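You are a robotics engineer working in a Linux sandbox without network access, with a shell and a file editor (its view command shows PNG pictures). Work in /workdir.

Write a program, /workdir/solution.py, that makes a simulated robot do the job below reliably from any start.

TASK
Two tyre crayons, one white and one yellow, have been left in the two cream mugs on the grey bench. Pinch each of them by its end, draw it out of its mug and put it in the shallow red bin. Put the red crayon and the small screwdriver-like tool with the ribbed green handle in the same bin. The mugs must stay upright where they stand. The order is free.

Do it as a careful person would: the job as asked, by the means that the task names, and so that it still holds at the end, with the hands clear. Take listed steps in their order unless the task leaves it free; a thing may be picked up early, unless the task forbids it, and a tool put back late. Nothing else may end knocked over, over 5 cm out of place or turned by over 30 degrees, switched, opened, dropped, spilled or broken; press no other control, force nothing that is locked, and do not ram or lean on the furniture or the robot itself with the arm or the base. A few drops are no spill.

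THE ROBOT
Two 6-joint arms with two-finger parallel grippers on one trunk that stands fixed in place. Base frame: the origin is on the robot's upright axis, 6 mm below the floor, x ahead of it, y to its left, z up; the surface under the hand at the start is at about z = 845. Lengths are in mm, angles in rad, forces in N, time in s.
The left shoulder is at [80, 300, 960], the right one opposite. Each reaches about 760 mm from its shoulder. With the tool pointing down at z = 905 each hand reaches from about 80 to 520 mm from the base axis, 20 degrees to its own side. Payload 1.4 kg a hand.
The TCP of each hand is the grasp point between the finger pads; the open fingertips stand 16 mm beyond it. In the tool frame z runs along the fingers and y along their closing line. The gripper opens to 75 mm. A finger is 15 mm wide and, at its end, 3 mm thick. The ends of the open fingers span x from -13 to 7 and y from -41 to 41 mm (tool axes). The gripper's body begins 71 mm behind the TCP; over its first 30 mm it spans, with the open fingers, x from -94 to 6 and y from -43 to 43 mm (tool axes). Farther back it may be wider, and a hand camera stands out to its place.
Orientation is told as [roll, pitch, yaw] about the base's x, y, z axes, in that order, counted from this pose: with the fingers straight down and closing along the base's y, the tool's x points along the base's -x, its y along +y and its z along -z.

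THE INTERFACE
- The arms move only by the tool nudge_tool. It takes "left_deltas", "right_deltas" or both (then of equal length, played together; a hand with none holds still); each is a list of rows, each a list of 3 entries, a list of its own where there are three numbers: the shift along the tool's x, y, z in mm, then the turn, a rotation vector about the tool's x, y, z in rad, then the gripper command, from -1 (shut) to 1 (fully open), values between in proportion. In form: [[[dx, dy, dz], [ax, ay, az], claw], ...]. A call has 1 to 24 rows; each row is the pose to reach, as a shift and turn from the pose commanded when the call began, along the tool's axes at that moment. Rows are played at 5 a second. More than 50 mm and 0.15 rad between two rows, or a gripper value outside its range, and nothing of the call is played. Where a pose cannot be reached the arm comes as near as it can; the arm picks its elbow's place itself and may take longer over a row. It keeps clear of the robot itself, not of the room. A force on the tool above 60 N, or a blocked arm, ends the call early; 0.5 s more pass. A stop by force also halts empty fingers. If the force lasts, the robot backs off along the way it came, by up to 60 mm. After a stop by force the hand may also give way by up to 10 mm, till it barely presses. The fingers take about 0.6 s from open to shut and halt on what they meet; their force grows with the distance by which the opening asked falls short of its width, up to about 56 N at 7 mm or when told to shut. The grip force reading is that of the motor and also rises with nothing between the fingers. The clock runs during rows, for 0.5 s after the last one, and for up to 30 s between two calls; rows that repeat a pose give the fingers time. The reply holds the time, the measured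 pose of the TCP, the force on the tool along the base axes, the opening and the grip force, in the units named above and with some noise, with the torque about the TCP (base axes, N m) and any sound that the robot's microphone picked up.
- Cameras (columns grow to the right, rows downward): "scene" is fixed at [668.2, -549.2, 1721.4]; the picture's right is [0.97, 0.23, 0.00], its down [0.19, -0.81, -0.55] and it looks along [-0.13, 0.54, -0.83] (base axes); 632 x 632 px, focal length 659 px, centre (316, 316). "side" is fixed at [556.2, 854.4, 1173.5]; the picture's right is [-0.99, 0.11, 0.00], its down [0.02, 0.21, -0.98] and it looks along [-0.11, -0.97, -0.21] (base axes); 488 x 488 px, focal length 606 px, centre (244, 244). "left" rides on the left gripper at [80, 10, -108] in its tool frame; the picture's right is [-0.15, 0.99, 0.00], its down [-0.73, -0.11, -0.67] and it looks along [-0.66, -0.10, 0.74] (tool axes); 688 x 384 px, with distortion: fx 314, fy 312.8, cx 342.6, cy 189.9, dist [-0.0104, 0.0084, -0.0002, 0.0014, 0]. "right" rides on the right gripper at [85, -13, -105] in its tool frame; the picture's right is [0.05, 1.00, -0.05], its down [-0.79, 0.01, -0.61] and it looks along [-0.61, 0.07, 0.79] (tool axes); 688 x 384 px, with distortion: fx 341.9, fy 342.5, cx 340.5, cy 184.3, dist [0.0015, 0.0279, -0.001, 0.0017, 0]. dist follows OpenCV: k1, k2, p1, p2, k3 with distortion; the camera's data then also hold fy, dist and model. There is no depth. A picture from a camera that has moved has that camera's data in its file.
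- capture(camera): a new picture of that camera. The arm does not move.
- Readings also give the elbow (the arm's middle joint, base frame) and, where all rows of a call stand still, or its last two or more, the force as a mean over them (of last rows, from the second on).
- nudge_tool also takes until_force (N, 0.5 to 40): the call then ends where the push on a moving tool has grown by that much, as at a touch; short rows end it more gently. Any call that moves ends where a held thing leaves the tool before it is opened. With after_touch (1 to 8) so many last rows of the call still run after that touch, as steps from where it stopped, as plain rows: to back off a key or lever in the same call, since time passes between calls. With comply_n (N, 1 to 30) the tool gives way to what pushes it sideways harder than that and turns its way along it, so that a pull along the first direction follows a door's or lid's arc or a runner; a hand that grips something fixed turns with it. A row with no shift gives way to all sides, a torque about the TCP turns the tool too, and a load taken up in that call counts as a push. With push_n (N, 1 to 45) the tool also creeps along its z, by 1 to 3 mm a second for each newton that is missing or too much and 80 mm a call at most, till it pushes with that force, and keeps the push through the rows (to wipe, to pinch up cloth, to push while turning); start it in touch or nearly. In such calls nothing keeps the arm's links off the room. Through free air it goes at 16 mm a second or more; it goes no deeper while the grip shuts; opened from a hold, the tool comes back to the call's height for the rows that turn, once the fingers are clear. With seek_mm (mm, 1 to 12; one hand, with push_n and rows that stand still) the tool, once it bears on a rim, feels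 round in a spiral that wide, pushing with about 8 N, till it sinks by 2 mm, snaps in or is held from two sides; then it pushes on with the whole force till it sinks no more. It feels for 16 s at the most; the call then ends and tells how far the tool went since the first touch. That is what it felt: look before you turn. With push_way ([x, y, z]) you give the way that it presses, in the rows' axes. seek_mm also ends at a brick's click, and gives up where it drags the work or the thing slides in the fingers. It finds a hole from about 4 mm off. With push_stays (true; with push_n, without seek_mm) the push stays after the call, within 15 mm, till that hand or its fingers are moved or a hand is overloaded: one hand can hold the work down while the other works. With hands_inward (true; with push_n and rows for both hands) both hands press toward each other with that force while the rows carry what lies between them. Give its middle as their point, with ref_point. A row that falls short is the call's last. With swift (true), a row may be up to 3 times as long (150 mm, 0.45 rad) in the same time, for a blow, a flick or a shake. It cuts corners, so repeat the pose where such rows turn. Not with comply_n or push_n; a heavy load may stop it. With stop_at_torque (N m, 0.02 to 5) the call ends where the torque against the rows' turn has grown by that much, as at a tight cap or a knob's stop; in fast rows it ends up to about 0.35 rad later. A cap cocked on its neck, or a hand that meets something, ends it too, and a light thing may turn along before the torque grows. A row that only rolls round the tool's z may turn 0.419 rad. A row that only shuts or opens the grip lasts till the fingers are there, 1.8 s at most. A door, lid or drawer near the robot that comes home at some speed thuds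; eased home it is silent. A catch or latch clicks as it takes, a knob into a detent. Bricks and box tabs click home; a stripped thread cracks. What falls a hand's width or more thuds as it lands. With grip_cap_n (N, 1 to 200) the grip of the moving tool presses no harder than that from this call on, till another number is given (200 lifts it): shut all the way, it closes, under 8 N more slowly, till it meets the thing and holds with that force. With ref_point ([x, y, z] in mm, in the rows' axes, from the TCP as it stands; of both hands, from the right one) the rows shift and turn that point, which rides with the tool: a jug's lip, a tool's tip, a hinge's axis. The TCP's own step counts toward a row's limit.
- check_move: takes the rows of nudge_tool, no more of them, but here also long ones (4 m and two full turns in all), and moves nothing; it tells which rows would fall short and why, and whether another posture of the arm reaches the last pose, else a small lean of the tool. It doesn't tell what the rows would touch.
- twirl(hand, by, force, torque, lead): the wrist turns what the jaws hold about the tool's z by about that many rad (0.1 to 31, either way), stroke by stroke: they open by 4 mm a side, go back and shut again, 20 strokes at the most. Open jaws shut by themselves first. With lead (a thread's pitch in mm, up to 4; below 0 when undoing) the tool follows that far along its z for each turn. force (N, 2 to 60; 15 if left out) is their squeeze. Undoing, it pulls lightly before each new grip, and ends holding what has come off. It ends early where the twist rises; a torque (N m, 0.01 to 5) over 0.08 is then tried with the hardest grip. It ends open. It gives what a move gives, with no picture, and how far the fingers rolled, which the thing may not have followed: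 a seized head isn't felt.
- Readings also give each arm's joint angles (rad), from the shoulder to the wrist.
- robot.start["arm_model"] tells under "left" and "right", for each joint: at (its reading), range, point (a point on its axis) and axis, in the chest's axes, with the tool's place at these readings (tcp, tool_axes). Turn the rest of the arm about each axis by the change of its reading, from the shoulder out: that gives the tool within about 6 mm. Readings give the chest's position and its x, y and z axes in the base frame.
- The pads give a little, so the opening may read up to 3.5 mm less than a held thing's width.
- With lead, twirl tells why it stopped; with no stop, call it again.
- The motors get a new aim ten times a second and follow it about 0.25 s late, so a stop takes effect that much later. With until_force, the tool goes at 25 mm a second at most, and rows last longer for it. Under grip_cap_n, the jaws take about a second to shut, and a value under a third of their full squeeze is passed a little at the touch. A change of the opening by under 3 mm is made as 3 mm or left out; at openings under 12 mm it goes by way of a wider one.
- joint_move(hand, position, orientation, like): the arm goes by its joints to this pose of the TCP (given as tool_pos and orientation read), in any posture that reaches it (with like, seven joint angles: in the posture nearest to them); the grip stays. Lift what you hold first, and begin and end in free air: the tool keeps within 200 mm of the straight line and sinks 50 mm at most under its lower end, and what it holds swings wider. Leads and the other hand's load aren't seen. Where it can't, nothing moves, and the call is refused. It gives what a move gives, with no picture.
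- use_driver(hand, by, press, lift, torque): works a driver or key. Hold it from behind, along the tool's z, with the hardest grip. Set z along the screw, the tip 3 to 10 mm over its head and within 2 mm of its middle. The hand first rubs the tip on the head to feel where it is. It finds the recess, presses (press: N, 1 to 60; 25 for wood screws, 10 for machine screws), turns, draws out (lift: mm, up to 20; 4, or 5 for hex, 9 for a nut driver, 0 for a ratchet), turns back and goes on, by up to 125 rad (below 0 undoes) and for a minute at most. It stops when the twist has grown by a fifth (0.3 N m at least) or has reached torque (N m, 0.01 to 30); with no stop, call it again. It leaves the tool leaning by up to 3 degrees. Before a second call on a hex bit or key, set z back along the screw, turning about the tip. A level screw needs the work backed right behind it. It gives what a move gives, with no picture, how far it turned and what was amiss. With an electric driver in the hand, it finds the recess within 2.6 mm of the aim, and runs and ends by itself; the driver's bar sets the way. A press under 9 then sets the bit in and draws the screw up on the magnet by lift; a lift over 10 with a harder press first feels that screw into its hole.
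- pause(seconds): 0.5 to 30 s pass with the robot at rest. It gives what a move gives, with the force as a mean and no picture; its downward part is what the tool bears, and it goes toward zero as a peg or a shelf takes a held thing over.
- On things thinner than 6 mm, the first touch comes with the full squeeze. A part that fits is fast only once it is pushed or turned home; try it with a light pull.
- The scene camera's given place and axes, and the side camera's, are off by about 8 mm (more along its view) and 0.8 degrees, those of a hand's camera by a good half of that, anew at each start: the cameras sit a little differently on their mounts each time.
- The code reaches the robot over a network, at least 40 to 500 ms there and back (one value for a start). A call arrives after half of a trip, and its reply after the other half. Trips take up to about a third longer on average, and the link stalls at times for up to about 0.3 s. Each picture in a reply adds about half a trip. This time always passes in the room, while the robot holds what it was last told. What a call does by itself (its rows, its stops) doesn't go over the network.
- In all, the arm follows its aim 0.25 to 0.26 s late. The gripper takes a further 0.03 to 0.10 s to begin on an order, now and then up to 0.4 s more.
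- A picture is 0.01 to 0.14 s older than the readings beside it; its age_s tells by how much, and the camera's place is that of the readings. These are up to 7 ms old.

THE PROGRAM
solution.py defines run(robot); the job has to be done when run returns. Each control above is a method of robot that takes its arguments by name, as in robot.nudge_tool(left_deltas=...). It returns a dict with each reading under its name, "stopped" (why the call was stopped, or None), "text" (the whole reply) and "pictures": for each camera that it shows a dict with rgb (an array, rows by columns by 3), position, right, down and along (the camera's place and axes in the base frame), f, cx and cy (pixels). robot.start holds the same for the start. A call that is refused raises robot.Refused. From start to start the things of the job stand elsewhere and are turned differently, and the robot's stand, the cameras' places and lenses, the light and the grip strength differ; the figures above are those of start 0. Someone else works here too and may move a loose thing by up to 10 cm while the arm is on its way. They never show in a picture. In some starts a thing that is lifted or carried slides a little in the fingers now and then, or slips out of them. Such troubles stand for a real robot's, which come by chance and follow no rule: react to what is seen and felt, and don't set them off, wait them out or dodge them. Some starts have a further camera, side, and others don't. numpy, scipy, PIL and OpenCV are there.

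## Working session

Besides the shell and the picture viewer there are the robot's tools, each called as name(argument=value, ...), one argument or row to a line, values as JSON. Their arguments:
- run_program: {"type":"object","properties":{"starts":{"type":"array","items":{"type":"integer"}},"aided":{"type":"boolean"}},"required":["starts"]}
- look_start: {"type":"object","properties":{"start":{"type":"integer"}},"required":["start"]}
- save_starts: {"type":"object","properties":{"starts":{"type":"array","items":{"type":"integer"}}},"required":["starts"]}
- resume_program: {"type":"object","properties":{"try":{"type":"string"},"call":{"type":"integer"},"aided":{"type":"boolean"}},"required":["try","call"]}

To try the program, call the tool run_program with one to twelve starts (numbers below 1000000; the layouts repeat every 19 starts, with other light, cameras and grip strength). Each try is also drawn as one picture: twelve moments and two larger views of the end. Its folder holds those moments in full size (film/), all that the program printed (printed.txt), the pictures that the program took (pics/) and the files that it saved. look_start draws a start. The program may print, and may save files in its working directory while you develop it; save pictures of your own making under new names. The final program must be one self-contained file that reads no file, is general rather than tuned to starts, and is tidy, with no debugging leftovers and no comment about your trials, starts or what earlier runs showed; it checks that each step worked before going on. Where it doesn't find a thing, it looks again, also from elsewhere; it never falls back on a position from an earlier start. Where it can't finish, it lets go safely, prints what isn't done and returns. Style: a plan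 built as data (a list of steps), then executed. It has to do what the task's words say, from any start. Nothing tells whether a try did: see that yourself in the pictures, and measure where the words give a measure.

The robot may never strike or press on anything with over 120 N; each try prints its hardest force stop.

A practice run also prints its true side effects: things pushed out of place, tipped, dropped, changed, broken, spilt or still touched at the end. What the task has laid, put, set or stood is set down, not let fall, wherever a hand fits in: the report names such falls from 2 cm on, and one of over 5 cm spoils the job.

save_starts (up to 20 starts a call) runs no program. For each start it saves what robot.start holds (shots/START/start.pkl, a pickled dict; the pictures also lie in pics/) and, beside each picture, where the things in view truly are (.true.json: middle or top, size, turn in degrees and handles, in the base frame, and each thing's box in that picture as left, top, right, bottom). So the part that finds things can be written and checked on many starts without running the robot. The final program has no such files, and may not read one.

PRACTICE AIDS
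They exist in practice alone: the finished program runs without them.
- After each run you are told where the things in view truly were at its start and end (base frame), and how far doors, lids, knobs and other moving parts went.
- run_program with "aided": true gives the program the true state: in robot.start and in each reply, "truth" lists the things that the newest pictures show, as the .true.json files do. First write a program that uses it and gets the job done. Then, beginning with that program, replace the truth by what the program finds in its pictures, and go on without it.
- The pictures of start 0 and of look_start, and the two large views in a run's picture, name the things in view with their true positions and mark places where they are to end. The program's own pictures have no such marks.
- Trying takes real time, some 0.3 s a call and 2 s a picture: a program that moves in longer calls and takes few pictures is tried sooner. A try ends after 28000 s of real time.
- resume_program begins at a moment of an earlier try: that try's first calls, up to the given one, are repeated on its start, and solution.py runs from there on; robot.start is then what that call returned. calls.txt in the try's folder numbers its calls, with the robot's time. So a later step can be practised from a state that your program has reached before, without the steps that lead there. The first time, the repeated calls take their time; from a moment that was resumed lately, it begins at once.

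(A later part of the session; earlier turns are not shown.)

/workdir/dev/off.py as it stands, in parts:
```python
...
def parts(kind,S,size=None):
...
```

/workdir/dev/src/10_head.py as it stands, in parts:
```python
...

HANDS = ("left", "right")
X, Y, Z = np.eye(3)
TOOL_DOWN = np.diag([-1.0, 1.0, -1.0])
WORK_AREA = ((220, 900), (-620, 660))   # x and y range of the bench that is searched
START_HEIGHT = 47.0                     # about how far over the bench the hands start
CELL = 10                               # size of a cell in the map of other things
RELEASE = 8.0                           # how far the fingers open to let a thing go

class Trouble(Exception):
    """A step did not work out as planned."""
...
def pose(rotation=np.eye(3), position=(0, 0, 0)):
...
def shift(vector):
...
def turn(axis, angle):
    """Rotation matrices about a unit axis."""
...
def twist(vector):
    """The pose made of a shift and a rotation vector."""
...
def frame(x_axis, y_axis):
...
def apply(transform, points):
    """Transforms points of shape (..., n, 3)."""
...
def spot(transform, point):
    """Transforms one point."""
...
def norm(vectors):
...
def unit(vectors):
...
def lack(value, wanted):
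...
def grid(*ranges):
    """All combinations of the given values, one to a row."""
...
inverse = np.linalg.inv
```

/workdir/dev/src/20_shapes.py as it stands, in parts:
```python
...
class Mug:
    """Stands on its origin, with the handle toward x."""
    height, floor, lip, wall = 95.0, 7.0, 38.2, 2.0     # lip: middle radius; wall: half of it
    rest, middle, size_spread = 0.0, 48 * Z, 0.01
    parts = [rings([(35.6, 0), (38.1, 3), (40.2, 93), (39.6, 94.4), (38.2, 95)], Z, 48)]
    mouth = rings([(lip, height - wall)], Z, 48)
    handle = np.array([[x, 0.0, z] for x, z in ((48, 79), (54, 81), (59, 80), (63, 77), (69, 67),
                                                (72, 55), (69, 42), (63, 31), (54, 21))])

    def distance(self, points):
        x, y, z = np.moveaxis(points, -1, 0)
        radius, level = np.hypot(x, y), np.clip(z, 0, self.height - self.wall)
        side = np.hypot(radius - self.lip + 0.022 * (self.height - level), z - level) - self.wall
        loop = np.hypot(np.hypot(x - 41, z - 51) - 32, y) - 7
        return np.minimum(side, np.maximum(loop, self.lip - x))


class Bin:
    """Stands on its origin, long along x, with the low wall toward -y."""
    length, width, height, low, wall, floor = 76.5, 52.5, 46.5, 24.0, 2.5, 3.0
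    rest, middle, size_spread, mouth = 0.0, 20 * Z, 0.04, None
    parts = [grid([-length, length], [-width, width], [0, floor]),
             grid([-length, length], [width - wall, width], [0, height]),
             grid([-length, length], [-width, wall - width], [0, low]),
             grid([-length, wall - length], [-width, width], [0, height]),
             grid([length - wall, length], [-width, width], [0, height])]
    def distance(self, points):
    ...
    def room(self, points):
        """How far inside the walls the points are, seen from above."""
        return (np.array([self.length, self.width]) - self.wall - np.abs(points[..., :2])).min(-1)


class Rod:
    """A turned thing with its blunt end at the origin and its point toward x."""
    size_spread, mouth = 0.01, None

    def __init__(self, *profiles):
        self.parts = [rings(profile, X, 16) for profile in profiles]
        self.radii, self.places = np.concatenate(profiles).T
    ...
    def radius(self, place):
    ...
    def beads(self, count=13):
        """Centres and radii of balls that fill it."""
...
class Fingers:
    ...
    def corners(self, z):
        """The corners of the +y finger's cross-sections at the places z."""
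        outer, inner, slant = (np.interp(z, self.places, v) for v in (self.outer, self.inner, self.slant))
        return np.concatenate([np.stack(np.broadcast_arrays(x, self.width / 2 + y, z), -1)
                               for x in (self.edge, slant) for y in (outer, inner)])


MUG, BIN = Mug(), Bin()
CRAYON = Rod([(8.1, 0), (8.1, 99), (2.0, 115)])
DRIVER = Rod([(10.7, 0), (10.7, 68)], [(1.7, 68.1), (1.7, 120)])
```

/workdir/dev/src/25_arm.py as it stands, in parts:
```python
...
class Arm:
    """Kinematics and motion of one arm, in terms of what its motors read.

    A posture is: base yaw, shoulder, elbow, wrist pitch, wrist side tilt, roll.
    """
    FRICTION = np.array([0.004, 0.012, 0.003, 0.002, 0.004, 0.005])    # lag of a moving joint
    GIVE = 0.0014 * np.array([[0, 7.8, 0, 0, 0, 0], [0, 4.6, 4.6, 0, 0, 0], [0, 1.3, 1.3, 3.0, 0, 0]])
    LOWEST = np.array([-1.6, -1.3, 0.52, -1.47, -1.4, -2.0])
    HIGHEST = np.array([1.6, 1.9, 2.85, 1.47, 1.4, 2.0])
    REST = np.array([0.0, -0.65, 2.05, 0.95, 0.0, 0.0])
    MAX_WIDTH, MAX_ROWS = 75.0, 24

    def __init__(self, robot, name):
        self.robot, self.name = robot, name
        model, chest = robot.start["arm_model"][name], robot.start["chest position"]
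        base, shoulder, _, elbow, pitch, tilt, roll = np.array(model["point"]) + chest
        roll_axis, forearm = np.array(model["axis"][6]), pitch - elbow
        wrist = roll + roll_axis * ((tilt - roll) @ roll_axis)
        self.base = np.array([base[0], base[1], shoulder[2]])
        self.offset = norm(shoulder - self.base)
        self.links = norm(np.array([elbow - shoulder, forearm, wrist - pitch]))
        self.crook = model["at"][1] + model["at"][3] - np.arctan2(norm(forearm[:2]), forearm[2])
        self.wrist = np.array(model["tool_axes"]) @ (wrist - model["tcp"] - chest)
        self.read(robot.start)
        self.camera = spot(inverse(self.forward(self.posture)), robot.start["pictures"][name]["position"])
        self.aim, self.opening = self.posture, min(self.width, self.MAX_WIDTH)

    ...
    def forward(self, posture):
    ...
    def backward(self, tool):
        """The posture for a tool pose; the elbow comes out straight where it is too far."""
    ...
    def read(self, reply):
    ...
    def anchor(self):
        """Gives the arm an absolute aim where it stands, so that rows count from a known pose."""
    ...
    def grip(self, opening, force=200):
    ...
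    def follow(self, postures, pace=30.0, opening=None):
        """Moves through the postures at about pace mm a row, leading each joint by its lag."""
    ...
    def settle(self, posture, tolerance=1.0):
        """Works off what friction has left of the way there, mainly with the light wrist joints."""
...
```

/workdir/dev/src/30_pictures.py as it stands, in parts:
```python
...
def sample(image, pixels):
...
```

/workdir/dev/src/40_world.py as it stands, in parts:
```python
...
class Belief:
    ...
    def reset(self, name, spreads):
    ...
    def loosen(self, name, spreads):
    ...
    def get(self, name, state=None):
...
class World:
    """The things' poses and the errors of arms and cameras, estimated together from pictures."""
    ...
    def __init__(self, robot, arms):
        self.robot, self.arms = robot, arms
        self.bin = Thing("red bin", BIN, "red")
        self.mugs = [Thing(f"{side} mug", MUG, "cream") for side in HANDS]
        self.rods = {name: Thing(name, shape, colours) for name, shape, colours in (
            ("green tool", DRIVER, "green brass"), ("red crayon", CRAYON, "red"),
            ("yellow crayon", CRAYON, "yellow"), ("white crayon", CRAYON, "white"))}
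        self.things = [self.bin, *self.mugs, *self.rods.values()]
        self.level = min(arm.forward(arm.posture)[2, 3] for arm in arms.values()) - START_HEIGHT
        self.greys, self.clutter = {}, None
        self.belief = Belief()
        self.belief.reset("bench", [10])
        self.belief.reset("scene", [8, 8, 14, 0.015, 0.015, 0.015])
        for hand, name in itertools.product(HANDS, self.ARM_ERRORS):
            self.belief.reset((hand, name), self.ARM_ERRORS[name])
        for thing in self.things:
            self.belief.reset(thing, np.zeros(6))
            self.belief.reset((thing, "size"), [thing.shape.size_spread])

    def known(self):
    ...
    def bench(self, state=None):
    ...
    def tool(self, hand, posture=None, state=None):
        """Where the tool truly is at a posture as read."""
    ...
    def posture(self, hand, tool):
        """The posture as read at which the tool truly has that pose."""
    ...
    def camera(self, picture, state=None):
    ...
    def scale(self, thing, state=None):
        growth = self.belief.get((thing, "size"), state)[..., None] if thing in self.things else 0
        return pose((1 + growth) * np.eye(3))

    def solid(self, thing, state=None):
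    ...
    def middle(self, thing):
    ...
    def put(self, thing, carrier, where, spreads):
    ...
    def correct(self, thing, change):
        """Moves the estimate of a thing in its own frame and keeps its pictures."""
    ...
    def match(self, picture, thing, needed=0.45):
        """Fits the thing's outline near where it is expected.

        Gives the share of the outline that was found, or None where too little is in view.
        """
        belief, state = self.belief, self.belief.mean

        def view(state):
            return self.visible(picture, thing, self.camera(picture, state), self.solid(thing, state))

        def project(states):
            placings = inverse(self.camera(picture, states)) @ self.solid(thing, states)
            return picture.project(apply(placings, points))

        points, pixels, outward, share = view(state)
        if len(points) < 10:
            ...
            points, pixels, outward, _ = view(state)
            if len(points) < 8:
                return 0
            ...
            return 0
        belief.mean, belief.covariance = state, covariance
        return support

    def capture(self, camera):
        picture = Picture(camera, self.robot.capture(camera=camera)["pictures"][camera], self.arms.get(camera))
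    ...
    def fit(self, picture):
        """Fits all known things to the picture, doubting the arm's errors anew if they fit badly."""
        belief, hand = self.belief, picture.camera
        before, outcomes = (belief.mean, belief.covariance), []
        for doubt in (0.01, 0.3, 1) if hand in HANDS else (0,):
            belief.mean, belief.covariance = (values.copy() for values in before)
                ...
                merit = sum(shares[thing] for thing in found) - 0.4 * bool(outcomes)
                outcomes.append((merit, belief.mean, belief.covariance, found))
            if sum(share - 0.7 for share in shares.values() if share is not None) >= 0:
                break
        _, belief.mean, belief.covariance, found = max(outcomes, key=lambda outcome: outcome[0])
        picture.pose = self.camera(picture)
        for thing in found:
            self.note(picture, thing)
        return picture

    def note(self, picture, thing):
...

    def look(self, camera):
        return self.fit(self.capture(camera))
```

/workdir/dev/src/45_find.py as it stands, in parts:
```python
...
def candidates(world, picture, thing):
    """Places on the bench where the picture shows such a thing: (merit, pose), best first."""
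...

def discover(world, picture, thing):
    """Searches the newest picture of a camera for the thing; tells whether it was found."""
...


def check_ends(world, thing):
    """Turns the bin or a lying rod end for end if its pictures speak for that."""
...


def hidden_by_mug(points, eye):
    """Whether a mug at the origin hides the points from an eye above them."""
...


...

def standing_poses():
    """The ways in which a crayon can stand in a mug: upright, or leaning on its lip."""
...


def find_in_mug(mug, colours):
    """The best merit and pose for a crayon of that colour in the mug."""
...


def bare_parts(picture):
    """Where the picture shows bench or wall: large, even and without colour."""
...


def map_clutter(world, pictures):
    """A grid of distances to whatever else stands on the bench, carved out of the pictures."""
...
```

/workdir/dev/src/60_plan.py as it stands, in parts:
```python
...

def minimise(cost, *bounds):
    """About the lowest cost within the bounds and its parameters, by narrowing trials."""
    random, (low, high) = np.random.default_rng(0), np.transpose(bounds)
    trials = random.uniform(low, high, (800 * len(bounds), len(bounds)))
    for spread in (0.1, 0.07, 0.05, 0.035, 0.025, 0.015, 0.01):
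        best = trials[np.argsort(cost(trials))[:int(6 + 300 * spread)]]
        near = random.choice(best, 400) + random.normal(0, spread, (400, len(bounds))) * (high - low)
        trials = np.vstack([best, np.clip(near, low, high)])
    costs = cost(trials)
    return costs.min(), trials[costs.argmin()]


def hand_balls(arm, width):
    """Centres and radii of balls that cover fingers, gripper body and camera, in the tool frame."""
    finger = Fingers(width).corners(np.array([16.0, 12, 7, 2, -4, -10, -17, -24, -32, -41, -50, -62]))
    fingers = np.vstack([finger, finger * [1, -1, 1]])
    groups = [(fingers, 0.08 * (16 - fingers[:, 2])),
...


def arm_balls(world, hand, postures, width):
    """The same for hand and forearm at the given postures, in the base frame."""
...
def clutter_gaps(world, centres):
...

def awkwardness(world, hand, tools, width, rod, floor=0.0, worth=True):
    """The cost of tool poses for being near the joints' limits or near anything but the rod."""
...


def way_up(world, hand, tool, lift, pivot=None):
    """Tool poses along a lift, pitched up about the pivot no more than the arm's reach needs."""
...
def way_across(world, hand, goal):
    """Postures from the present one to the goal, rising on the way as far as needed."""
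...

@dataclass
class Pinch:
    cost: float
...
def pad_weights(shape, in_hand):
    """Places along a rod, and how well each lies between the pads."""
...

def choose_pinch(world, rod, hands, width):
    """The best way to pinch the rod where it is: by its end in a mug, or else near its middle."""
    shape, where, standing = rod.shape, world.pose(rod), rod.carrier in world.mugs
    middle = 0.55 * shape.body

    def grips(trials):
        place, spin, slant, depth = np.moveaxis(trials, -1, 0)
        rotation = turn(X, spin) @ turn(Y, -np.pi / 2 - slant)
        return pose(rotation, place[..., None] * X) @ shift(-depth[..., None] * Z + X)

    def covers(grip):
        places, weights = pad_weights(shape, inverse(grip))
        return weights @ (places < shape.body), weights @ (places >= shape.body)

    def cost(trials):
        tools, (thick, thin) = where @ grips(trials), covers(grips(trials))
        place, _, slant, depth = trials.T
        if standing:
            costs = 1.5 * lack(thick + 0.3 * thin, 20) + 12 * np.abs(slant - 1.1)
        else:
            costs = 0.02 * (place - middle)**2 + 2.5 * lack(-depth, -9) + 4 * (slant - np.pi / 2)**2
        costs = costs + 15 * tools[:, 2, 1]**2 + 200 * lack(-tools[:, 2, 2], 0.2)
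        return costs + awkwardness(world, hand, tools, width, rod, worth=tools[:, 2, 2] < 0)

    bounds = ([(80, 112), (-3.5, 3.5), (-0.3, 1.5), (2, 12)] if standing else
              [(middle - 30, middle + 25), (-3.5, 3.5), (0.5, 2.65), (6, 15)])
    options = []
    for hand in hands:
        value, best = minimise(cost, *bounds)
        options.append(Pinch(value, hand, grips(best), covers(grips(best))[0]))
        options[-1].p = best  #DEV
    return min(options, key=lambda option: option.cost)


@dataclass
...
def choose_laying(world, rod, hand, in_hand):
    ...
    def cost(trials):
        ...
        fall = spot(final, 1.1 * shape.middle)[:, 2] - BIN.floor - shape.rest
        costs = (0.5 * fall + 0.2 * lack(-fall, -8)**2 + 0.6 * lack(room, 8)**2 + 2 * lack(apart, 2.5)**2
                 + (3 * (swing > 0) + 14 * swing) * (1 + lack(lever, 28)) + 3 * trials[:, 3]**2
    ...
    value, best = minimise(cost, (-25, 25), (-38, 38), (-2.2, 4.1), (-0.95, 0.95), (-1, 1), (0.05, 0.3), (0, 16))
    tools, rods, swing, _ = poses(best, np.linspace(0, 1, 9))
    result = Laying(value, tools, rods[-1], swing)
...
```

View /workdir/start0/pics/000_scene.png

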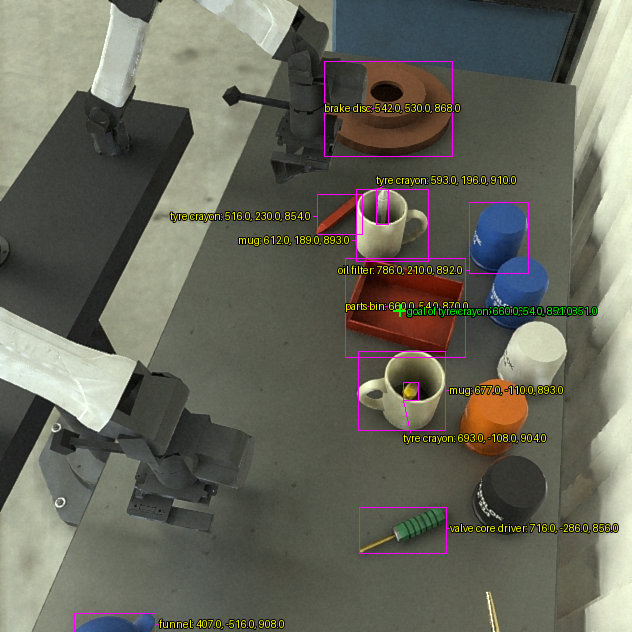

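View /workdir/start0/pics/000_side.png

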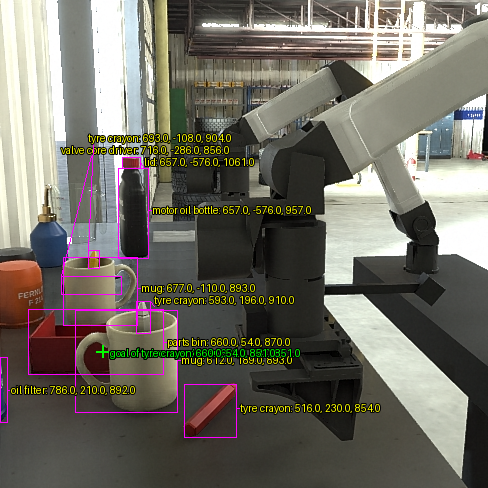

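```bash
cd /workdir && cp -r dev/src dev/src_bak1 && python3 - <<'EOF'
import re
p='dev/src/60_plan.py'
s=open(p).read()
a=s.index('def minimise');b=s.index('def hand_balls')
s=s[:a]+'''def minimise(cost, *bounds):
    """About the lowest cost within the bounds and its parameters, by differential evolution."""
    random, (low, high) = np.random.default_rng(0), np.transpose(bounds)
    trials = random.uniform(low, high, (500 * len(bounds), len(bounds)))
    kept = trials[np.argsort(cost(trials))[:25 * len(bounds)]]
    costs = cost(kept)
    for _ in range(10 * len(bounds)):
        leaders = random.choice(kept[np.argsort(costs)[:len(kept) // 6]], len(kept))
        strides = leaders - kept + random.permutation(kept) - random.permutation(kept)
        trials = np.clip(kept + random.uniform(0.1, 1, (len(kept), 1)) * strides, low, high)
        new = cost(trials)
        kept, costs = np.where((new < costs)[:, None], trials, kept), np.minimum(new, costs)
    return costs.min(), kept[costs.argmin()]


'''+s[b:]
a=s.index('def awkwardness');b=s.index('def way_up')
s=s[:a]+'''def awkwardness(world, hand, tools, width, rod, floor=0.0):
    """The cost of tool poses for being near the joints' limits or near anything but the rod."""
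    postures = world.posture(hand, tools)
    slack = world.arms[hand].slack(postures) - norm((world.tool(hand, postures) - tools)[:, :3, 3]) / 200
    centres, radii = arm_balls(world, hand, postures, width)
    firm, loose = ([thing for thing in world.known() if thing in group and thing is not rod]
                   for group in ([world.bin, *world.mugs], world.rods.values()))
    gap, rod_gap, clutter_gap, height = (
        (distances - radii).min(1) for distances in (world.distance(centres, firm), world.distance(centres, loose),
                                                     clutter_gaps(world, centres), centres[..., 2] - world.bench()))
    return (15 * lack(slack, 0.15) + 1500 * lack(slack, 0.01) + 20 * lack(height - floor, 1.5)
            + 12 * lack(gap, 2.5) + 3 * lack(gap, 4.5) + 0.25 * lack(gap, 12)
            + 0.7 * lack(rod_gap, 2) + 0.3 * lack(clutter_gap, 15))


'''+s[b:]
a=s.index('def choose_pinch');b=s.index('@dataclass\nclass Laying')
s=s[:a]+'''def choose_pinch(world, rod, hands, width):
    """The best way to pinch the rod where it is: by its end in a mug, or else near its middle."""
    shape, where, standing = rod.shape, world.pose(rod), rod.carrier in world.mugs

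    def grips(trials):
        place, spin, slant, depth = np.moveaxis(trials, -1, 0)
        rotation = turn(X, spin) @ turn(Y, -np.pi / 2 - slant) @ turn(Z, roll)
        return pose(rotation, place[..., None] * X) @ shift(-depth[..., None] * Z + X)

    def covers(grip):
        places, weights = pad_weights(shape, inverse(grip))
        return weights @ (places < shape.body), weights @ (places >= shape.body)

    def cost(trials):
        tools, (thick, thin) = where @ grips(trials), covers(grips(trials))
        place, _, slant, depth = trials.T
        if standing:
            costs = 1.5 * lack(thick + 0.3 * thin, 20) + 12 * np.abs(slant - 1.1)
        else:
            costs = 0.02 * (place - 0.55 * shape.body)**2 + 2.5 * lack(-depth, -8) + 4 * (slant - np.pi / 2)**2
        costs = costs + 15 * tools[:, 2, 1]**2 + 200 * lack(-tools[:, 2, 2], 0.35)
        return costs + awkwardness(world, hand, tools, width, rod)

    bounds = ([(80, 112), (-3.5, 3.5), (-0.3, 1.5), (2, 12)] if standing else
              [(15, shape.body - 12), (-0.9, 0.9), (0.5, 2.65), (6, 15)])
    options = []
    for hand, roll in itertools.product(hands, [0] if standing else [0, np.pi]):
        value, best = minimise(cost, *bounds)
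        options.append(Pinch(value, hand, grips(best), covers(grips(best))[0]))
        options[-1].p = best  #DEV
    return min(options, key=lambda option: option.cost)


'''+s[b:]
a=s.index("        costs = (0.5 * fall");b=s.index("    tools, rods, swing, _ =")
s=s[:a]+'''        return (fall + 0.15 * lack(-fall, -10)**2 + 8 * lack(room, 4) + 1.5 * lack(room, 8) + 1.5 * lack(apart, 2)
                + (3 * (swing > 0) + 14 * swing) * (1 + lack(lever, 28)) + 3 * trials[:, 3]**2
                + 0.15 * (BIN.width - np.abs(points[..., 1]).min(1)) + 300 * lack(-last[:, 2, 2], 0.25)
                + np.maximum(awkwardness(world, hand, where @ first, 2 * shape.rest, rod, BIN.floor),
                             awkwardness(world, hand, where @ last, 2 * shape.rest + RELEASE, rod, BIN.floor)))

    value, best = min((minimise(cost, (-25, 25), (-38, 38), (yaw - 0.9, yaw + 0.9), (-0.95, 0.95), (-1, 1),
                                (0.05, 0.3), (0, 16)) for yaw in (0, np.pi)), key=lambda result: result[0])
'''+s[b:]
open(p,'w').write(s)
EOF
cd dev && time python3 t6.py
```

```text
19 w l c  2 cov 16 s  90 b  60 d  5 bank  0 tilt 60 gap  5 lean  0 | c 33 xy  16  -2 yaw 225 bank  36 sw 19 fall 13 gap  5 1+3s
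19 y r c 40 cov  0 s 112 b  60 d 12 bank 33 tilt 69 gap  2 lean 33 | c 38 xy -25  -2 yaw -46 bank  39 sw 40 fall 13 gap  5 1+3s
19 g r c 22 cov 10 s  45 b  42 d 14 bank  6 tilt 48 gap 15 lean 90 | c 26 xy  -5  29 yaw 181 bank -34 sw  0 fall 13 gap  3 1+4s
19 r l c  8 cov 27 s  57 b  56 d 11 bank  0 tilt 34 gap 12 lean 90 | c 50 xy  11 -13 yaw 211 bank  31 sw  4 fall 16 gap -2 1+4s
20 w l c  2 cov 16 s  90 b  63 d  5 bank  0 tilt 63 gap  5 lean  0 | c 20 xy   5 -27 yaw 178 bank   3 sw 24 fall  5 gap  5 1+4s
20 y r c  2 cov 16 s  90 b  63 d  4 bank  0 tilt 63 gap  6 lean  0 | c 27 xy -11   3 yaw -36 bank -17 sw 13 fall 11 gap  2 1+3s
20 g r c  0 cov 14 s  35 b  99 d  8 bank  0 tilt  9 gap 15 lean 90 | c 16 xy   2  13 yaw 179 bank   2 sw  0 fall  8 gap  5 1+4s
20 r l c  7 cov 12 s  51 b  97 d 11 bank  0 tilt  8 gap 12 lean 90 | c 26 xy  -9 -16 yaw 169 bank  -0 sw  0 fall 13 gap  0 1+5s
21 w l c 21 cov  3 s 103 b  54 d 10 bank  4 tilt 69 gap  5 lean 15 | c 31 xy -14   3 yaw -35 bank  51 sw 15 fall 12 gap  5 1+3s
21 y r c 26 cov  1 s 106 b  48 d  9 bank  4 tilt 69 gap  4 lean 21 | c 30 xy  -7 -22 yaw -16 bank  25 sw  3 fall 14 gap  4 0+3s
21 g r c  0 cov 15 s  37 b  90 d  8 bank  0 tilt  0 gap 15 lean 90 | c 19 xy  -6  29 yaw 170 bank -41 sw  0 fall  9 gap  2 1+3s
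21 r l c  4 cov 13 s  56 b  89 d  9 bank  0 tilt  0 gap 15 lean 90 | c 29 xy   8   5 yaw -21 bank  45 sw  0 fall 12 gap -6 1+4s
22 w l c 38 cov  0 s 112 b  63 d 12 bank 32 tilt 66 gap  3 lean 32 | c 20 xy -18  -2 yaw -39 bank  -5 sw  0 fall 10 gap  5 1+3s
22 y l c 23 cov  3 s 104 b  50 d  9 bank  2 tilt 69 gap  5 lean 18 | c 27 xy   7  20 yaw 179 bank   5 sw 33 fall  9 gap  2 1+3s
22 g r c  0 cov 14 s  37 b  97 d  8 bank  0 tilt  8 gap 15 lean 90 | c 18 xy  -4 -31 yaw -10 bank -21 sw  0 fall  8 gap -2 1+4s
22 r l c  5 cov 13 s  55 b  86 d 10 bank  0 tilt  4 gap 15 lean 90 | c 18 xy  23  -4 yaw -40 bank   1 sw  0 fall 11 gap  2 1+4s
23 w l c 23 cov  3 s 104 b  50 d  6 bank  0 tilt 68 gap  4 lean 18 | c 31 xy   7  12 yaw 202 bank -35 sw 49 fall  7 gap 11 1+3s
23 y r c 27 cov  0 s 106 b  68 d 12 bank  2 tilt 45 gap  5 lean 23 | c 28 xy   4 -29 yaw 175 bank  32 sw 43 fall  8 gap  2 1+3s
23 g r c  0 cov 16 s  37 b  89 d  7 bank  0 tilt  0 gap 13 lean 90 | c 33 xy  -7   2 yaw 143 bank  18 sw  0 fall 13 gap  2 1+3s
23 r l c 20 cov  8 s  46 b  87 d 14 bank 14 tilt 14 gap  5 lean 90 | c 35 xy  17   4 yaw -32 bank -11 sw 14 fall 13 gap -1 1+4s
24 w l c 19 cov  7 s  99 b  63 d 11 bank  0 tilt 40 gap  4 lean 23 | c 20 xy   4 -28 yaw 178 bank   5 sw 34 fall  3 gap  5 1+3s
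24 y r c 17 cov  8 s  98 b  61 d 11 bank  0 tilt 40 gap  4 lean 21 | c 19 xy  -5  29 yaw  -5 bank   0 sw  0 fall 12 gap  5 1+3s
24 g r c  0 cov 15 s  37 b  90 d  8 bank  0 tilt  0 gap 13 lean 90 | c 10 xy   5  -0 yaw  -3 bank  -3 sw  0 fall  1 gap  1 1+4s
24 r l c  3 cov 13 s  55 b  90 d  9 bank  0 tilt  0 gap 15 lean 90 | c 23 xy   3 -15 yaw  -1 bank   4 sw  0 fall  2 gap -9 1+4s
26 w l c  2 cov 16 s  90 b  63 d  4 bank  0 tilt 63 gap  5 lean  0 | c 20 xy  21  -2 yaw 223 bank   5 sw  0 fall 11 gap  4 1+3s
26 y l c 22 cov  4 s 101 b  63 d 12 bank  4 tilt 38 gap  4 lean 25 | c 24 xy  -4  -2 yaw 224 bank   2 sw  0 fall 13 gap  5 1+3s
26 g r c  0 cov 15 s  37 b  90 d  8 bank  0 tilt  0 gap 13 lean 89 | c 11 xy  -2  27 yaw   2 bank  13 sw  0 fall  4 gap  4 1+4s
26 r l c  7 cov 13 s  56 b  91 d 10 bank  1 tilt  2 gap 15 lean 90 | c 24 xy -22  -0 yaw 216 bank   9 sw  0 fall 13 gap -1 1+4s
27 w l c 24 cov  2 s 105 b  50 d 10 bank  4 tilt 69 gap  5 lean 19 | c 31 xy -10  10 yaw -26 bank  37 sw 51 fall  5 gap  6 1+3s
27 y r c 26 cov  0 s 107 b  63 d 11 bank 15 tilt 51 gap  5 lean 20 | c 23 xy  -5 -27 yaw  -0 bank  13 sw 30 fall  7 gap  5 1+3s
27 g r c  0 cov 15 s  37 b  90 d  7 bank  0 tilt  0 gap 15 lean 90 | c 14 xy   1  26 yaw 179 bank -21 sw  0 fall  6 gap -1 1+3s
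27 r l c  3 cov 13 s  55 b  89 d  9 bank  0 tilt  0 gap 15 lean 89 | c 22 xy -13  -6 yaw 158 bank -31 sw  0 fall 10 gap -3 1+4s
28 w l c 12 cov 19 s  80 b  72 d  8 bank  4 tilt 38 gap  3 lean 35 | c 12 xy   6 -30 yaw 176 bank   3 sw  0 fall  7 gap  5 1+3s
28 y r c  2 cov 16 s  90 b  63 d  4 bank  0 tilt 63 gap  5 lean  0 | c 28 xy  -8  24 yaw -11 bank  22 sw 39 fall 10 gap 12 1+3s
28 g r c  0 cov 15 s  37 b  90 d  8 bank  0 tilt  0 gap 15 lean 90 | c 14 xy  -7  -8 yaw -23 bank  16 sw  0 fall  5 gap -0 1+3s
28 r l c  3 cov 14 s  54 b  90 d  9 bank  0 tilt  0 gap 15 lean 90 | c 24 xy  12 -15 yaw 203 bank   6 sw  0 fall 13 gap  0 1+4s
29 w l c 26 cov  2 s 106 b  48 d  9 bank  0 tilt 69 gap  4 lean 20 | c 25 xy -13   7 yaw -29 bank  15 sw 32 fall  4 gap  5 1+3s
29 y l c 20 cov  6 s  99 b  62 d 11 bank  4 tilt 42 gap  4 lean 21 | c 18 xy  -7 -34 yaw   0 bank  -0 sw  0 fall 12 gap  5 1+3s
29 g r c  0 cov 15 s  37 b  90 d  8 bank  0 tilt  0 gap 15 lean 90 | c 10 xy   2  23 yaw 179 bank -13 sw  0 fall  4 gap  2 1+3s
29 r l c  4 cov 13 s  54 b  90 d  9 bank  0 tilt  0 gap 15 lean 90 | c 19 xy -11 -18 yaw 175 bank  15 sw  0 fall 10 gap -3 1+4s
30 w l c 31 cov  0 s 107 b  63 d 12 bank  1 tilt 28 gap  3 lean 35 | c 21 xy -11 -13 yaw  24 bank  -6 sw  0 fall 11 gap  5 1+3s
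30 y r c  2 cov 16 s  90 b  62 d  5 bank  0 tilt 62 gap  6 lean  0 | c 21 xy -15   7 yaw -31 bank  11 sw  0 fall 12 gap  2 1+3s
30 g r c  0 cov 15 s  37 b  89 d  8 bank  0 tilt  0 gap 15 lean 90 | c 14 xy   2  24 yaw 179 bank -11 sw  0 fall  3 gap -4 1+3s
30 r l c  7 cov 12 s  57 b  83 d 10 bank  0 tilt  6 gap 15 lean 90 | c 20 xy   3 -30 yaw   0 bank  -7 sw  0 fall 13 gap  1 1+4s
31 w l c  2 cov 16 s  90 b  63 d  4 bank  0 tilt 63 gap  5 lean  0 | c 41 xy -25  -2 yaw -49 bank -43 sw  0 fall 15 gap  3 1+2s
31 y r c  2 cov 16 s  90 b  62 d  5 bank  0 tilt 62 gap  5 lean  0 | c 35 xy  -6 -33 yaw  -0 bank -31 sw 16 fall 15 gap  4 0+3s
31 g r c  0 cov 15 s  37 b  90 d  8 bank  0 tilt  0 gap 15 lean 90 | c 24 xy  -2   2 yaw 169 bank  21 sw  0 fall 12 gap  5 1+3s
31 r l c  4 cov 13 s  54 b  90 d  9 bank  0 tilt  0 gap 15 lean 90 | c 42 xy   7 -21 yaw   0 bank  -6 sw 36 fall 10 gap -7 1+3s
32 w l c 24 cov  3 s 104 b  51 d  9 bank  0 tilt 69 gap  4 lean 18 | c 34 xy -10   7 yaw -28 bank -28 sw 33 fall 12 gap  5 0+3s
32 y l c 25 cov  1 s 105 b  63 d 12 bank  4 tilt 42 gap  4 lean 21 | c 31 xy   1 -26 yaw 171 bank  36 sw 45 fall  9 gap  5 0+3s
32 g r c  0 cov 15 s  37 b  90 d  8 bank  0 tilt  0 gap 15 lean 90 | c 27 xy  -4 -11 yaw -16 bank -22 sw  0 fall 12 gap -5 1+3s
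32 r l c  7 cov 12 s  54 b  90 d 11 bank  4 tilt  4 gap 12 lean 90 | c 31 xy   9   7 yaw 149 bank  23 sw  0 fall 15 gap  4 1+4s
33 w l c 20 cov  6 s  99 b  62 d 11 bank  4 tilt 42 gap  4 lean 21 | c 28 xy -18  -2 yaw -42 bank -32 sw 15 fall 11 gap  5 0+3s
33 y r c 28 cov  0 s 111 b  63 d 11 bank 15 tilt 46 gap  4 lean 24 | c 28 xy  -7 -34 yaw   0 bank -30 sw 25 fall 12 gap  5 1+3s
33 g r c  0 cov 15 s  37 b  90 d  8 bank  0 tilt  0 gap 15 lean 90 | c 25 xy   1   1 yaw 180 bank  20 sw  0 fall 13 gap  5 1+3s
33 r l c 12 cov 10 s  55 b  89 d 13 bank 12 tilt 12 gap 15 lean 90 | c 37 xy   7 -22 yaw 179 bank  13 sw 23 fall 13 gap -1 1+4s
34 w r c  1 cov 16 s  90 b  63 d  4 bank  0 tilt 63 gap  7 lean  0 | c 21 xy -12   7 yaw -29 bank   5 sw  0 fall 11 gap  5 1+3s
34 y r c 27 cov  0 s 110 b  63 d 11 bank  1 tilt 37 gap  5 lean 26 | c 21 xy  -8 -25 yaw -14 bank   7 sw  0 fall 13 gap  5 0+3s
34 g r c  0 cov 15 s  37 b  90 d  8 bank  0 tilt  0 gap 15 lean 90 | c 12 xy   1  27 yaw 166 bank -11 sw  0 fall  3 gap  2 1+4s
34 r l c  7 cov 12 s  58 b  81 d 11 bank  0 tilt  8 gap 12 lean 90 | c 24 xy  -1 -14 yaw -21 bank  -0 sw  0 fall 13 gap -1 1+4s
35 w l c 43 cov  0 s 112 b  21 d 12 bank 30 tilt 48 gap  4 lean 35 | c 32 xy  15   2 yaw 216 bank -20 sw 32 fall 11 gap  5 1+3s
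35 y r c 20 cov  6 s  99 b  63 d 11 bank  4 tilt 40 gap  4 lean 23 | c 27 xy -15  -2 yaw  37 bank  21 sw  0 fall 13 gap  5 1+3s
35 g r c  0 cov 15 s  37 b  89 d  7 bank  0 tilt  1 gap 15 lean 90 | c 30 xy   7 -21 yaw   7 bank  16 sw  0 fall 12 gap  2 1+3s
35 r l c  5 cov 13 s  53 b  93 d 10 bank  0 tilt  4 gap 15 lean 90 | c 20 xy  -4  29 yaw   7 bank  18 sw  0 fall 11 gap -1 1+4s
36 w r c 27 cov  1 s 107 b  46 d  9 bank  0 tilt 69 gap  5 lean 23 | c 28 xy -16  -2 yaw -38 bank  -9 sw 23 fall 10 gap  5 1+3s
36 y r c 23 cov  3 s 102 b  63 d 12 bank  4 tilt 38 gap  4 lean 25 | c 30 xy   6  -2 yaw -44 bank  -9 sw 11 fall 12 gap  5 1+3s
36 g r c  0 cov 15 s  37 b  90 d  8 bank  0 tilt  0 gap 15 lean 90 | c 17 xy   2  17 yaw 179 bank  -1 sw  0 fall  9 gap  2 1+3s
36 r l c  4 cov 13 s  55 b  90 d  9 bank  0 tilt  0 gap 15 lean 90 | c 26 xy  -4 -25 yaw 179 bank -17 sw  0 fall 13 gap  2 1+4s
37 w l c  3 cov 16 s  90 b  59 d  7 bank  0 tilt 59 gap  5 lean  0 | c 21 xy   6 -29 yaw 178 bank   3 sw 19 fall  8 gap  4 1+3s
37 y r c 28 cov  0 s 109 b  63 d 11 bank 21 tilt 69 gap  5 lean 22 | c 24 xy  -6  30 yaw  -5 bank  17 sw 50 fall  3 gap  5 1+3s
37 g r c  0 cov 16 s  37 b  90 d  7 bank  0 tilt  0 gap 15 lean 90 | c 13 xy  -6  -6 yaw -21 bank  12 sw  0 fall  4 gap  1 1+3s
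37 r l c  4 cov 13 s  54 b  90 d 10 bank  0 tilt  0 gap 15 lean 90 | c 21 xy  15  -7 yaw 210 bank   6 sw  0 fall 11 gap  2 1+4s
t6 w l c 24 cov  2 s 103 b  53 d 11 bank 10 tilt 36 gap  4 lean 21 | c 23 xy  12   7 yaw 208 bank -14 sw 29 fall  4 gap  5 0+3s
t6 y l c 28 cov  1 s 108 b  48 d  9 bank  2 tilt 69 gap  5 lean 21 | c 26 xy   5 -27 yaw 179 bank  -7 sw 47 fall  6 gap  5 1+3s
t6 g r c  0 cov 15 s  37 b  90 d  8 bank  0 tilt  0 gap 15 lean 90 | c 27 xy   3  -8 yaw 180 bank  10 sw 14 fall 10 gap -4 1+3s
t6 r l c  4 cov 13 s  54 b  89 d  9 bank  0 tilt  0 gap 15 lean 90 | c 14 xy  -6  29 yaw   8 bank  22 sw  0 fall  7 gap  2 1+4s
real	2m42.448s
user	4m57.262s
sys	0m7.996s
```

```bash
cd /workdir && python3 - <<'EOF'
p='dev/src/20_shapes.py'
s=open(p).read()
s=s.replace('''    rest, middle, size_spread = 0.0, 48 * Z, 0.01
''','''    rest, middle, size_spread = 0.0, 48 * Z, 0.01
''')
s=s.replace('''        return np.minimum(side, np.maximum(loop, self.lip - x))
''','''        return np.minimum(side, np.maximum(loop, self.lip - x))

    def hides(self, points, eye):
        """Whether its wall stands between the points and an eye above them."""
        ray = eye - points
        a, b = (ray[..., :2]**2).sum(-1), (ray * points)[..., :2].sum(-1)
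        square = b**2 - a * ((points[..., :2]**2).sum(-1) - (self.lip - 1)**2)
        first, second = ((-b + sign * np.sqrt(np.abs(square))) / a for sign in (-1, 1))
        crossing = np.where(first > 0, first, second)
        return (square > 0) & (crossing > 0) & (points[..., 2] + crossing * ray[..., 2] < self.height + 1)
''')
s=s.replace('''        return (np.array([self.length, self.width]) - self.wall - np.abs(points[..., :2])).min(-1)
''','''        return (np.array([self.length, self.width]) - self.wall - np.abs(points[..., :2])).min(-1)

    def hides(self, points, eye):
        """Whether a wall stands between points in the bin and an eye above them."""
        ray = (eye - points) / (eye - points)[..., 2:]
        low, high = (points + lack(points[..., 2:], top) * ray for top in (self.low, self.height))
        high[..., 1] = np.maximum(high[..., 1], 0)
        return np.minimum(self.room(low), self.room(high)) < 1
''')
s=s.replace('''                               for x in (self.edge, slant) for y in (outer, inner)])
''','''                               for x in (self.edge, slant) for y in (outer, inner)])

    def hides(self, points, eye):
        """Whether the points lie between the pads or behind them, seen from the hand's camera."""
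        return points[..., 0] < self.edge + lack(-points[..., 2], -self.places[-1]) * eye[0] / eye[2]
''')
open(p,'w').write(s)

p='dev/src/40_world.py'
s=open(p).read()
s=s.replace('''        self.belief.reset("bench", [10])
''','''        self.belief.reset("bench", [10])
        self.belief.reset("girth", [0])
''')
s=s.replace('''        growth = self.belief.get((thing, "size"), state)[..., None] if thing in self.things else 0
        return pose((1 + growth) * np.eye(3))
''','''        """The thing's size; a six-sided crayon also looks thicker from one side than from another."""
        if thing not in self.things:
            return pose()
        girth = self.belief.get("girth", state) * (Y + Z) * (thing.shape is CRAYON)
        return pose((1 + self.belief.get((thing, "size"), state) + girth)[..., None] * np.eye(3))
''')
s=s.replace('''        belief, state = self.belief, self.belief.mean

        def view''','''        self.belief.reset("girth", [0.06])
        belief, state = self.belief, self.belief.mean

        def view''')
s=s.replace('''        belief.mean, belief.covariance = state, covariance
        return support
''','''        belief.mean, belief.covariance = state, covariance
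        belief.reset("girth", [0])
        return support
''')
open(p,'w').write(s)

p='dev/src/45_find.py'
s=open(p).read()
a=s.index('def discover');b=s.index('def check_ends')
s=s[:a]+'''def try_at(world, picture, thing, carrier, where, spreads, needed=0.6):
    """Takes the thing to be about there if the newest picture of a camera bears that out."""
    belief = world.belief
    before = thing.carrier, thing.base, thing.views, belief.mean.copy(), belief.covariance.copy()
    world.put(thing, carrier, where, spreads)
    if world.match(picture, thing, needed):
        world.note(picture, thing)
        return True
    thing.carrier, thing.base, thing.views, belief.mean, belief.covariance = before
    return False


def discover(world, picture, thing, within=np.inf):
    """Searches the picture for the thing on the bench, so far at most from where it was."""
    was = None if thing.base is None else world.middle(thing)
    return any(try_at(world, picture, thing, None, where, world.FREE)
               for _, where in candidates(world, picture, thing)
               if was is None or norm(spot(where, thing.shape.middle) - was) < within)


'''+s[b:]
a=s.index('def hidden_by_mug');b=s.index('def standing_poses')
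s=s[:a]+'''def look(world, camera):
    """Takes a picture, fits what is known to it, and searches it for what seems to have moved."""
    picture = world.capture(camera)
    for thing in world.fit(picture):
        if thing.carrier is None and discover(world, picture, thing, 140):
            print(f"   rediscovered {thing.name} in {camera}", world.middle(thing).round())  #DEV
            pass  #DEV
    for thing in world.known():
        if picture in thing.views and thing.shape is not MUG and thing.carrier is None:
            check_ends(world, thing)
    return picture


def tube_merits(holder, poses, centres, radii, colours, ends=False):
    """How well a tube fits the pictures of its holder, for each pose in the holder's frame."""
    tangents = unit(np.gradient(centres, axis=0)) @ np.swapaxes(poses[:, :3, :3], 1, 2)
    centres, merits = apply(poses, centres), np.zeros(len(poses))
    for picture, placing in holder.views.items():
        eye = inverse(placing)[:3, 3]
        zoom = picture.focal[0] / norm(eye - centres[:, -1].mean(0))
        sideways = radii[:, None] * unit(np.cross(tangents, eye - centres))
        borders = [(centres + sideways, centres, 1), (centres - sideways, centres, 1)]
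        if ends:
            borders.append(((centres + 2 * tangents)[:, -1:], centres[:, -1:], 4))
        for points, inner, weight in borders:
            pixels = picture.project(apply(placing, points))
            outward = unit(pixels - picture.project(apply(placing, inner)))
            shown = sample(picture.unhidden, pixels) * ~holder.shape.hides(points, eye)
            evidence = picture.evidence(pixels, outward, colours, max(1.8, 1.5 * zoom))
            merits += weight * zoom * ((evidence - 0.35) * shown).sum(1)
    return merits


def find_handle(world, mug):
    turns = pose(turn(Z, np.radians(np.arange(0, 360, 3))))
    merits = tube_merits(mug, turns, MUG.handle, np.full(len(MUG.handle), 5.8), "cream")
    world.correct(mug, turns[merits.argmax()])


'''+s[b:]
a=s.index('def find_in_mug');b=s.index('def bare_parts')
s=s[:a]+'''def find_in_mug(mug, rod):
    """The best merit and pose for the crayon in the mug."""
    poses, places = standing_poses(), np.array([50, 58, 66, 74, 80, 86, 91, 96, 101, 105, 109, 113])
    merits = tube_merits(mug, poses, places[:, None] * X, CRAYON.radius(places), rod.colours, True)
    return merits.max(), poses[merits.argmax()]


def find_in_bin(holder, rod):
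    """The best merit and pose for the rod in the bin, on the floor or on another rod."""
    shape, (beads, radii) = rod.shape, rod.shape.beads()
    x, y, yaw, slope = grid(np.arange(-24, 25, 6), np.arange(-42, 43, 2), np.radians(np.arange(0, 360, 3)), [0]).T
    middles = np.stack([x, y, np.full(len(x), BIN.floor + shape.rest)], -1)
    poses = pose(turn(Z, yaw) @ turn(Y, slope), middles) @ shift(-shape.length / 2 * X)
    poses = poses[(BIN.room(apply(poses, beads)) - radii).min(1) > -3]
    merits = tube_merits(holder, poses, beads, radii, rod.colours, True)
    return merits.max(), poses[merits.argmax()]


'''+s[b:]
open(p,'w').write(s)

p='dev/src/40_world.py'
s=open(p).read()
s=s.replace('''        """Fits all known things to the picture, doubting the arm's errors anew if they fit badly."""''','''        """Fits all known things to the picture, doubting the arm's errors anew if they fit badly.

        Gives the things that should be in it and are not.
        """''')
s=s.replace("outcomes.append((merit, belief.mean, belief.covariance, found))","outcomes.append((merit, belief.mean, belief.covariance, shares))")
s=s.replace('''        _, belief.mean, belief.covariance, found = max(outcomes, key=lambda outcome: outcome[0])
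        picture.pose = self.camera(picture)
        for thing in found:
            self.note(picture, thing)
        return picture
''','''        _, belief.mean, belief.covariance, shares = max(outcomes, key=lambda outcome: outcome[0])
        picture.pose = self.camera(picture)
        picture.shares = shares  #DEV
        for thing in filter(shares.get, shares):
            self.note(picture, thing)
        return [thing for thing in shares if shares[thing] == 0]
''')
s=s[:s.index("    def look(self, camera)")].rstrip()+"\n\n\n"
open(p,'w').write(s)
EOF
cat > dev/src/70_steps.py <<'EOF'
# -------------------------------------------------------------------------------- moves

def straight(first, last):
    """Poses on the straight way from one to the other."""
    step = inverse(first) @ last
    vector = np.append(step[:3, 3], Rotation.from_matrix(step[:3, :3]).as_rotvec())
    return first @ twist(np.linspace(0, 1, 9)[1:, None] * vector)


def glide(world, hand, tools, pace=9.0, opening=None):
    world.arms[hand].follow(world.posture(hand, tools), pace, opening)


def way_out(tool, height):
    """A lift that begins along the pads, so that neither finger sweeps what is between them."""
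    along = unit(Z - tool[:3, 1] * tool[2, 1])
    return min(height, 22) * along + max(height - 22, 0) * Z


def rise(world, hand):
    """Takes the fingers up off what is between them."""
    tool = world.tool(hand)
    ways = [way_up(world, hand, tool, way_out(tool, height)) for height in (22, HOVER)]
    glide(world, hand, np.concatenate([ways[0], straight(ways[0][-1], ways[1][-1])]), 12)


def travel(world, hand, posture, opening=None):
    """Moves one arm through the free air, with the other out of its way."""
    other = world.arms[HANDS[hand == "left"]]
    if norm(other.posture - other.rest) > 0.1:
        other.follow(way_across(world, other.name, other.rest))
    world.arms[hand].follow(way_across(world, hand, posture), opening=opening)


def park(world):
    for hand, arm in world.arms.items():
        if norm(arm.posture - arm.rest) > 0.1:
            arm.follow(way_across(world, hand, arm.rest))


def watch(world, hand, thing, planned):
    """Looks from the hand and makes sure that the thing is still about where it was."""
    ground = thing.carrier or thing
    world.belief.loosen(ground, np.multiply(world.FREE, 0.12 if ground.shape is not MUG else [0.12] * 5 + [0]))
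    picture = look(world, hand)
    change = inverse(planned) @ world.pose(thing)
    print("   watch", thing.name, {t.name[:7]: round(float(v), 2) for t, v in picture.shares.items() if v is not None}, (spot(world.pose(thing) - planned, thing.shape.middle)).round(1))  #DEV
    if picture not in ground.views:
        raise Trouble(f"the {ground.name} is no longer where it was")
    if norm(apply(change - pose(), thing.shape.parts[0])).max() > 14:
        raise Trouble(f"the {thing.name} has moved")
    return picture


def close_in(world, hand, thing, tool, opening=None):
    """Brings the tool down to a pose given in the thing's frame, looking on the way."""
    planned, arm = world.pose(thing), world.arms[hand]

    def above(height):
        goal = world.pose(thing) @ tool
        return way_up(world, hand, goal, way_out(goal, height) if opening else height * Z)[-1]

    travel(world, hand, world.posture(hand, above(HOVER)), opening)
    watch(world, hand, thing, planned)
    glide(world, hand, straight(world.tool(hand), above(22)))
    watch(world, hand, thing, planned)
    arm.settle(world.posture(hand, above(22)), 2)
    glide(world, hand, straight(world.tool(hand), world.pose(thing) @ tool), 5)
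    watch(world, hand, thing, planned)
    arm.settle(world.posture(hand, world.pose(thing) @ tool))


# -------------------------------------------------------------------------------- steps

def get_ready(world):
    """Takes both hands up and back, and finds the fingers in each hand's picture."""
    for hand, arm in world.arms.items():
        arm.follow(arm.backward(shift(np.linspace(0 * Z, 90 * Z, 9)) @ arm.forward(arm.posture)))
        arm.follow(np.linspace(arm.posture, arm.rest, 12))
        arm.anchor()
        world.capture(hand)


def outlooks(world):
    """Pictures of the bench from ever more places."""
    park(world)
    yield look(world, "scene")
    for hand, arm in world.arms.items():
        for posture in arm.outlooks:
            travel(world, hand, posture, 3)
            yield look(world, hand)


def survey(world):
    """Finds what stands and lies on the bench, and learns the arms' errors from it."""
    wanted, pictures = [thing for thing in world.things if thing.name not in IN_MUGS], []
    for picture in outlooks(world):
        pictures.append(picture)
        for thing in wanted:
            if thing.base is None and discover(world, picture, thing) and thing.shape is not MUG:
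                check_ends(world, thing)
    world.clutter = map_clutter(world, pictures)
    if world.bin.base is None:
        raise Trouble("the red bin was not found")


def nearer_hand(world, thing):
    return min(HANDS, key=lambda hand: norm(world.middle(thing) - world.arms[hand].base))


def view_from(world, hand, point, up, back, least_tilt):
    """Looks at a point from above and behind, as steeply as the arm can."""
    arm = world.arms[hand]
    heading = turn(Z, np.arctan2(*(point - arm.base)[1::-1]))
    tilts = np.arange(least_tilt, 1.5, 0.05)
    tools = pose(heading @ turn(Y, -tilts) @ TOOL_DOWN, point + heading @ [-back, 0, up])
    postures = world.posture(hand, tools)
    travel(world, hand, postures[np.argmax(np.minimum(arm.slack(postures), 0))], 40)
    return look(world, hand)


def search_mug(world, mug, rod):
    """Looks into the mug from two places; tells whether the crayon is in it."""
    hand = nearer_hand(world, mug)
    for up, back, least_tilt in ((130, 110, 0), (65, 25, 0.7)):
        picture = view_from(world, hand, spot(world.pose(mug), MUG.height * Z), up, back, least_tilt)
    if picture not in mug.views or len(mug.views) < 2:
        raise Trouble(f"the {mug.name} has moved")
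    find_handle(world, mug)
    merit, where = find_in_mug(mug, rod)
    print("   in mug", rod.name, "merit %.0f lean %.0f" % (merit, 57.3 * np.arccos(where[2, 0])), "foot r %.0f" % norm(where[:2, 3]))  #DEV
    if merit > 28:
        world.put(rod, mug, world.pose(mug) @ where, [0.7, 1.5, 1.5, 0, 0.015, 0.015])
        world.match(picture, rod)
    return merit > 28
EOF
python3 - <<'EOF'
p='/workdir/dev/src/25_arm.py'
s=open(p).read()
s=s.replace('''    REST = np.array([0.0, -0.65, 2.05, 0.95, 0.0, 0.0])
''','''    REST = np.array([0.0, -0.65, 2.05, 0.95, 0, 0])                    # these two for the right arm
    OUTLOOKS = np.array([[0.45, -0.25, 1.65, 1.3, 0, 0], [-0.05, 0.05, 1.35, 1.42, 0, -0.3],
                         [0.6, 0.5, 0.85, 1.4, 0, 0.5]])
''')
s=s.replace('''        self.read(robot.start)
''','''        mirror = [-1, 1, 1, 1, -1, -1] if name == "left" else 1
        self.rest, self.outlooks = self.REST * mirror, self.OUTLOOKS * mirror
        self.read(robot.start)
''')
open(p,'w').write(s)
p='/workdir/dev/src/10_head.py'
s=open(p).read()
s=s.replace('''RELEASE = 8.0 ''','''HOVER = 70.0                            # how high over its goal a hand stops for a first look
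RELEASE = 8.0 ''')
s=s.replace('''HANDS = ("left", "right")
''','''HANDS = ("left", "right")
IN_MUGS = ("white crayon", "yellow crayon")
ON_BENCH = ("green tool", "red crayon")
''')
open(p,'w').write(s)
EOF
cat > dev/rec.py <<'EOF'
import pickle, time
LOG=[]
class Rec:
    """development only: records every call"""
    def __init__(s,robot): s.r=robot;s.start=robot.start;s.Refused=robot.Refused;LOG.append(('start',None,robot.start))
    def __getattr__(s,k):
        def f(**kw):
            r=getattr(s.r,k)(**kw);LOG.append((k,kw,r));return r
        return f
_run=run
_print=print
_out=[]
def print(*a):
    t=' '.join(map(str,a));_out.append('%3d %s'%(len(LOG)-1,t))
    if not t.startswith('  '): _print(t)
def run(robot):
    np.set_printoptions(precision=2,suppress=True,linewidth=170)
    try: _run(Rec(robot))
    finally:
        pickle.dump(LOG,open('log.pkl','wb'));open('notes.txt','w').write('\n'.join(_out)+'\ncpu %.0f\n'%time.process_time())
EOF
cat > dev/exp7.py <<'EOF'
def run(robot):
    world=World(robot,{h:Arm(robot,h) for h in HANDS})
    get_ready(world);survey(world)
    for name in IN_MUGS:
      try:
        rod=world.rods[name]
        mug=max(world.mugs,key=lambda m:find_in_mug(m,rod)[0]-find_in_mug(m,world.rods[IN_MUGS[name==IN_MUGS[0]]])[0])
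        search_mug(world,mug,rod)
        g=choose_pinch(world,rod,HANDS,27);h=g.hand;a=world.arms[h]
        print(name,h,'cost %.0f cover %.0f'%(g.cost,g.cover),g.p.round(1))
        close_in(world,h,rod,g.grip,27)
        a.grip(0,15);robot.capture(camera=h);w0=a.width
        T=world.tool(h);d=world.middle(mug)-spot(world.pose(rod),30*X);d[2]=40
        glide(world,h,way_up(world,h,T,d,world.pose(rod)[:3,3]))
        robot.capture(camera=h);w1=a.width
        a.read(robot.pause(seconds=10));robot.capture(camera=h);robot.capture(camera='scene')
        print('widths',w0,w1,a.width)
        glide(world,h,straight(world.tool(h),T));a.grip(27);rise(world,h)
      except Trouble as e:
        print('trouble',e);rise(world,h)
    park(world)
EOF
cat dev/src/*.py dev/exp7.py dev/rec.py > solution.py && python3 -c "import solution"
```

```text
(no output)
```

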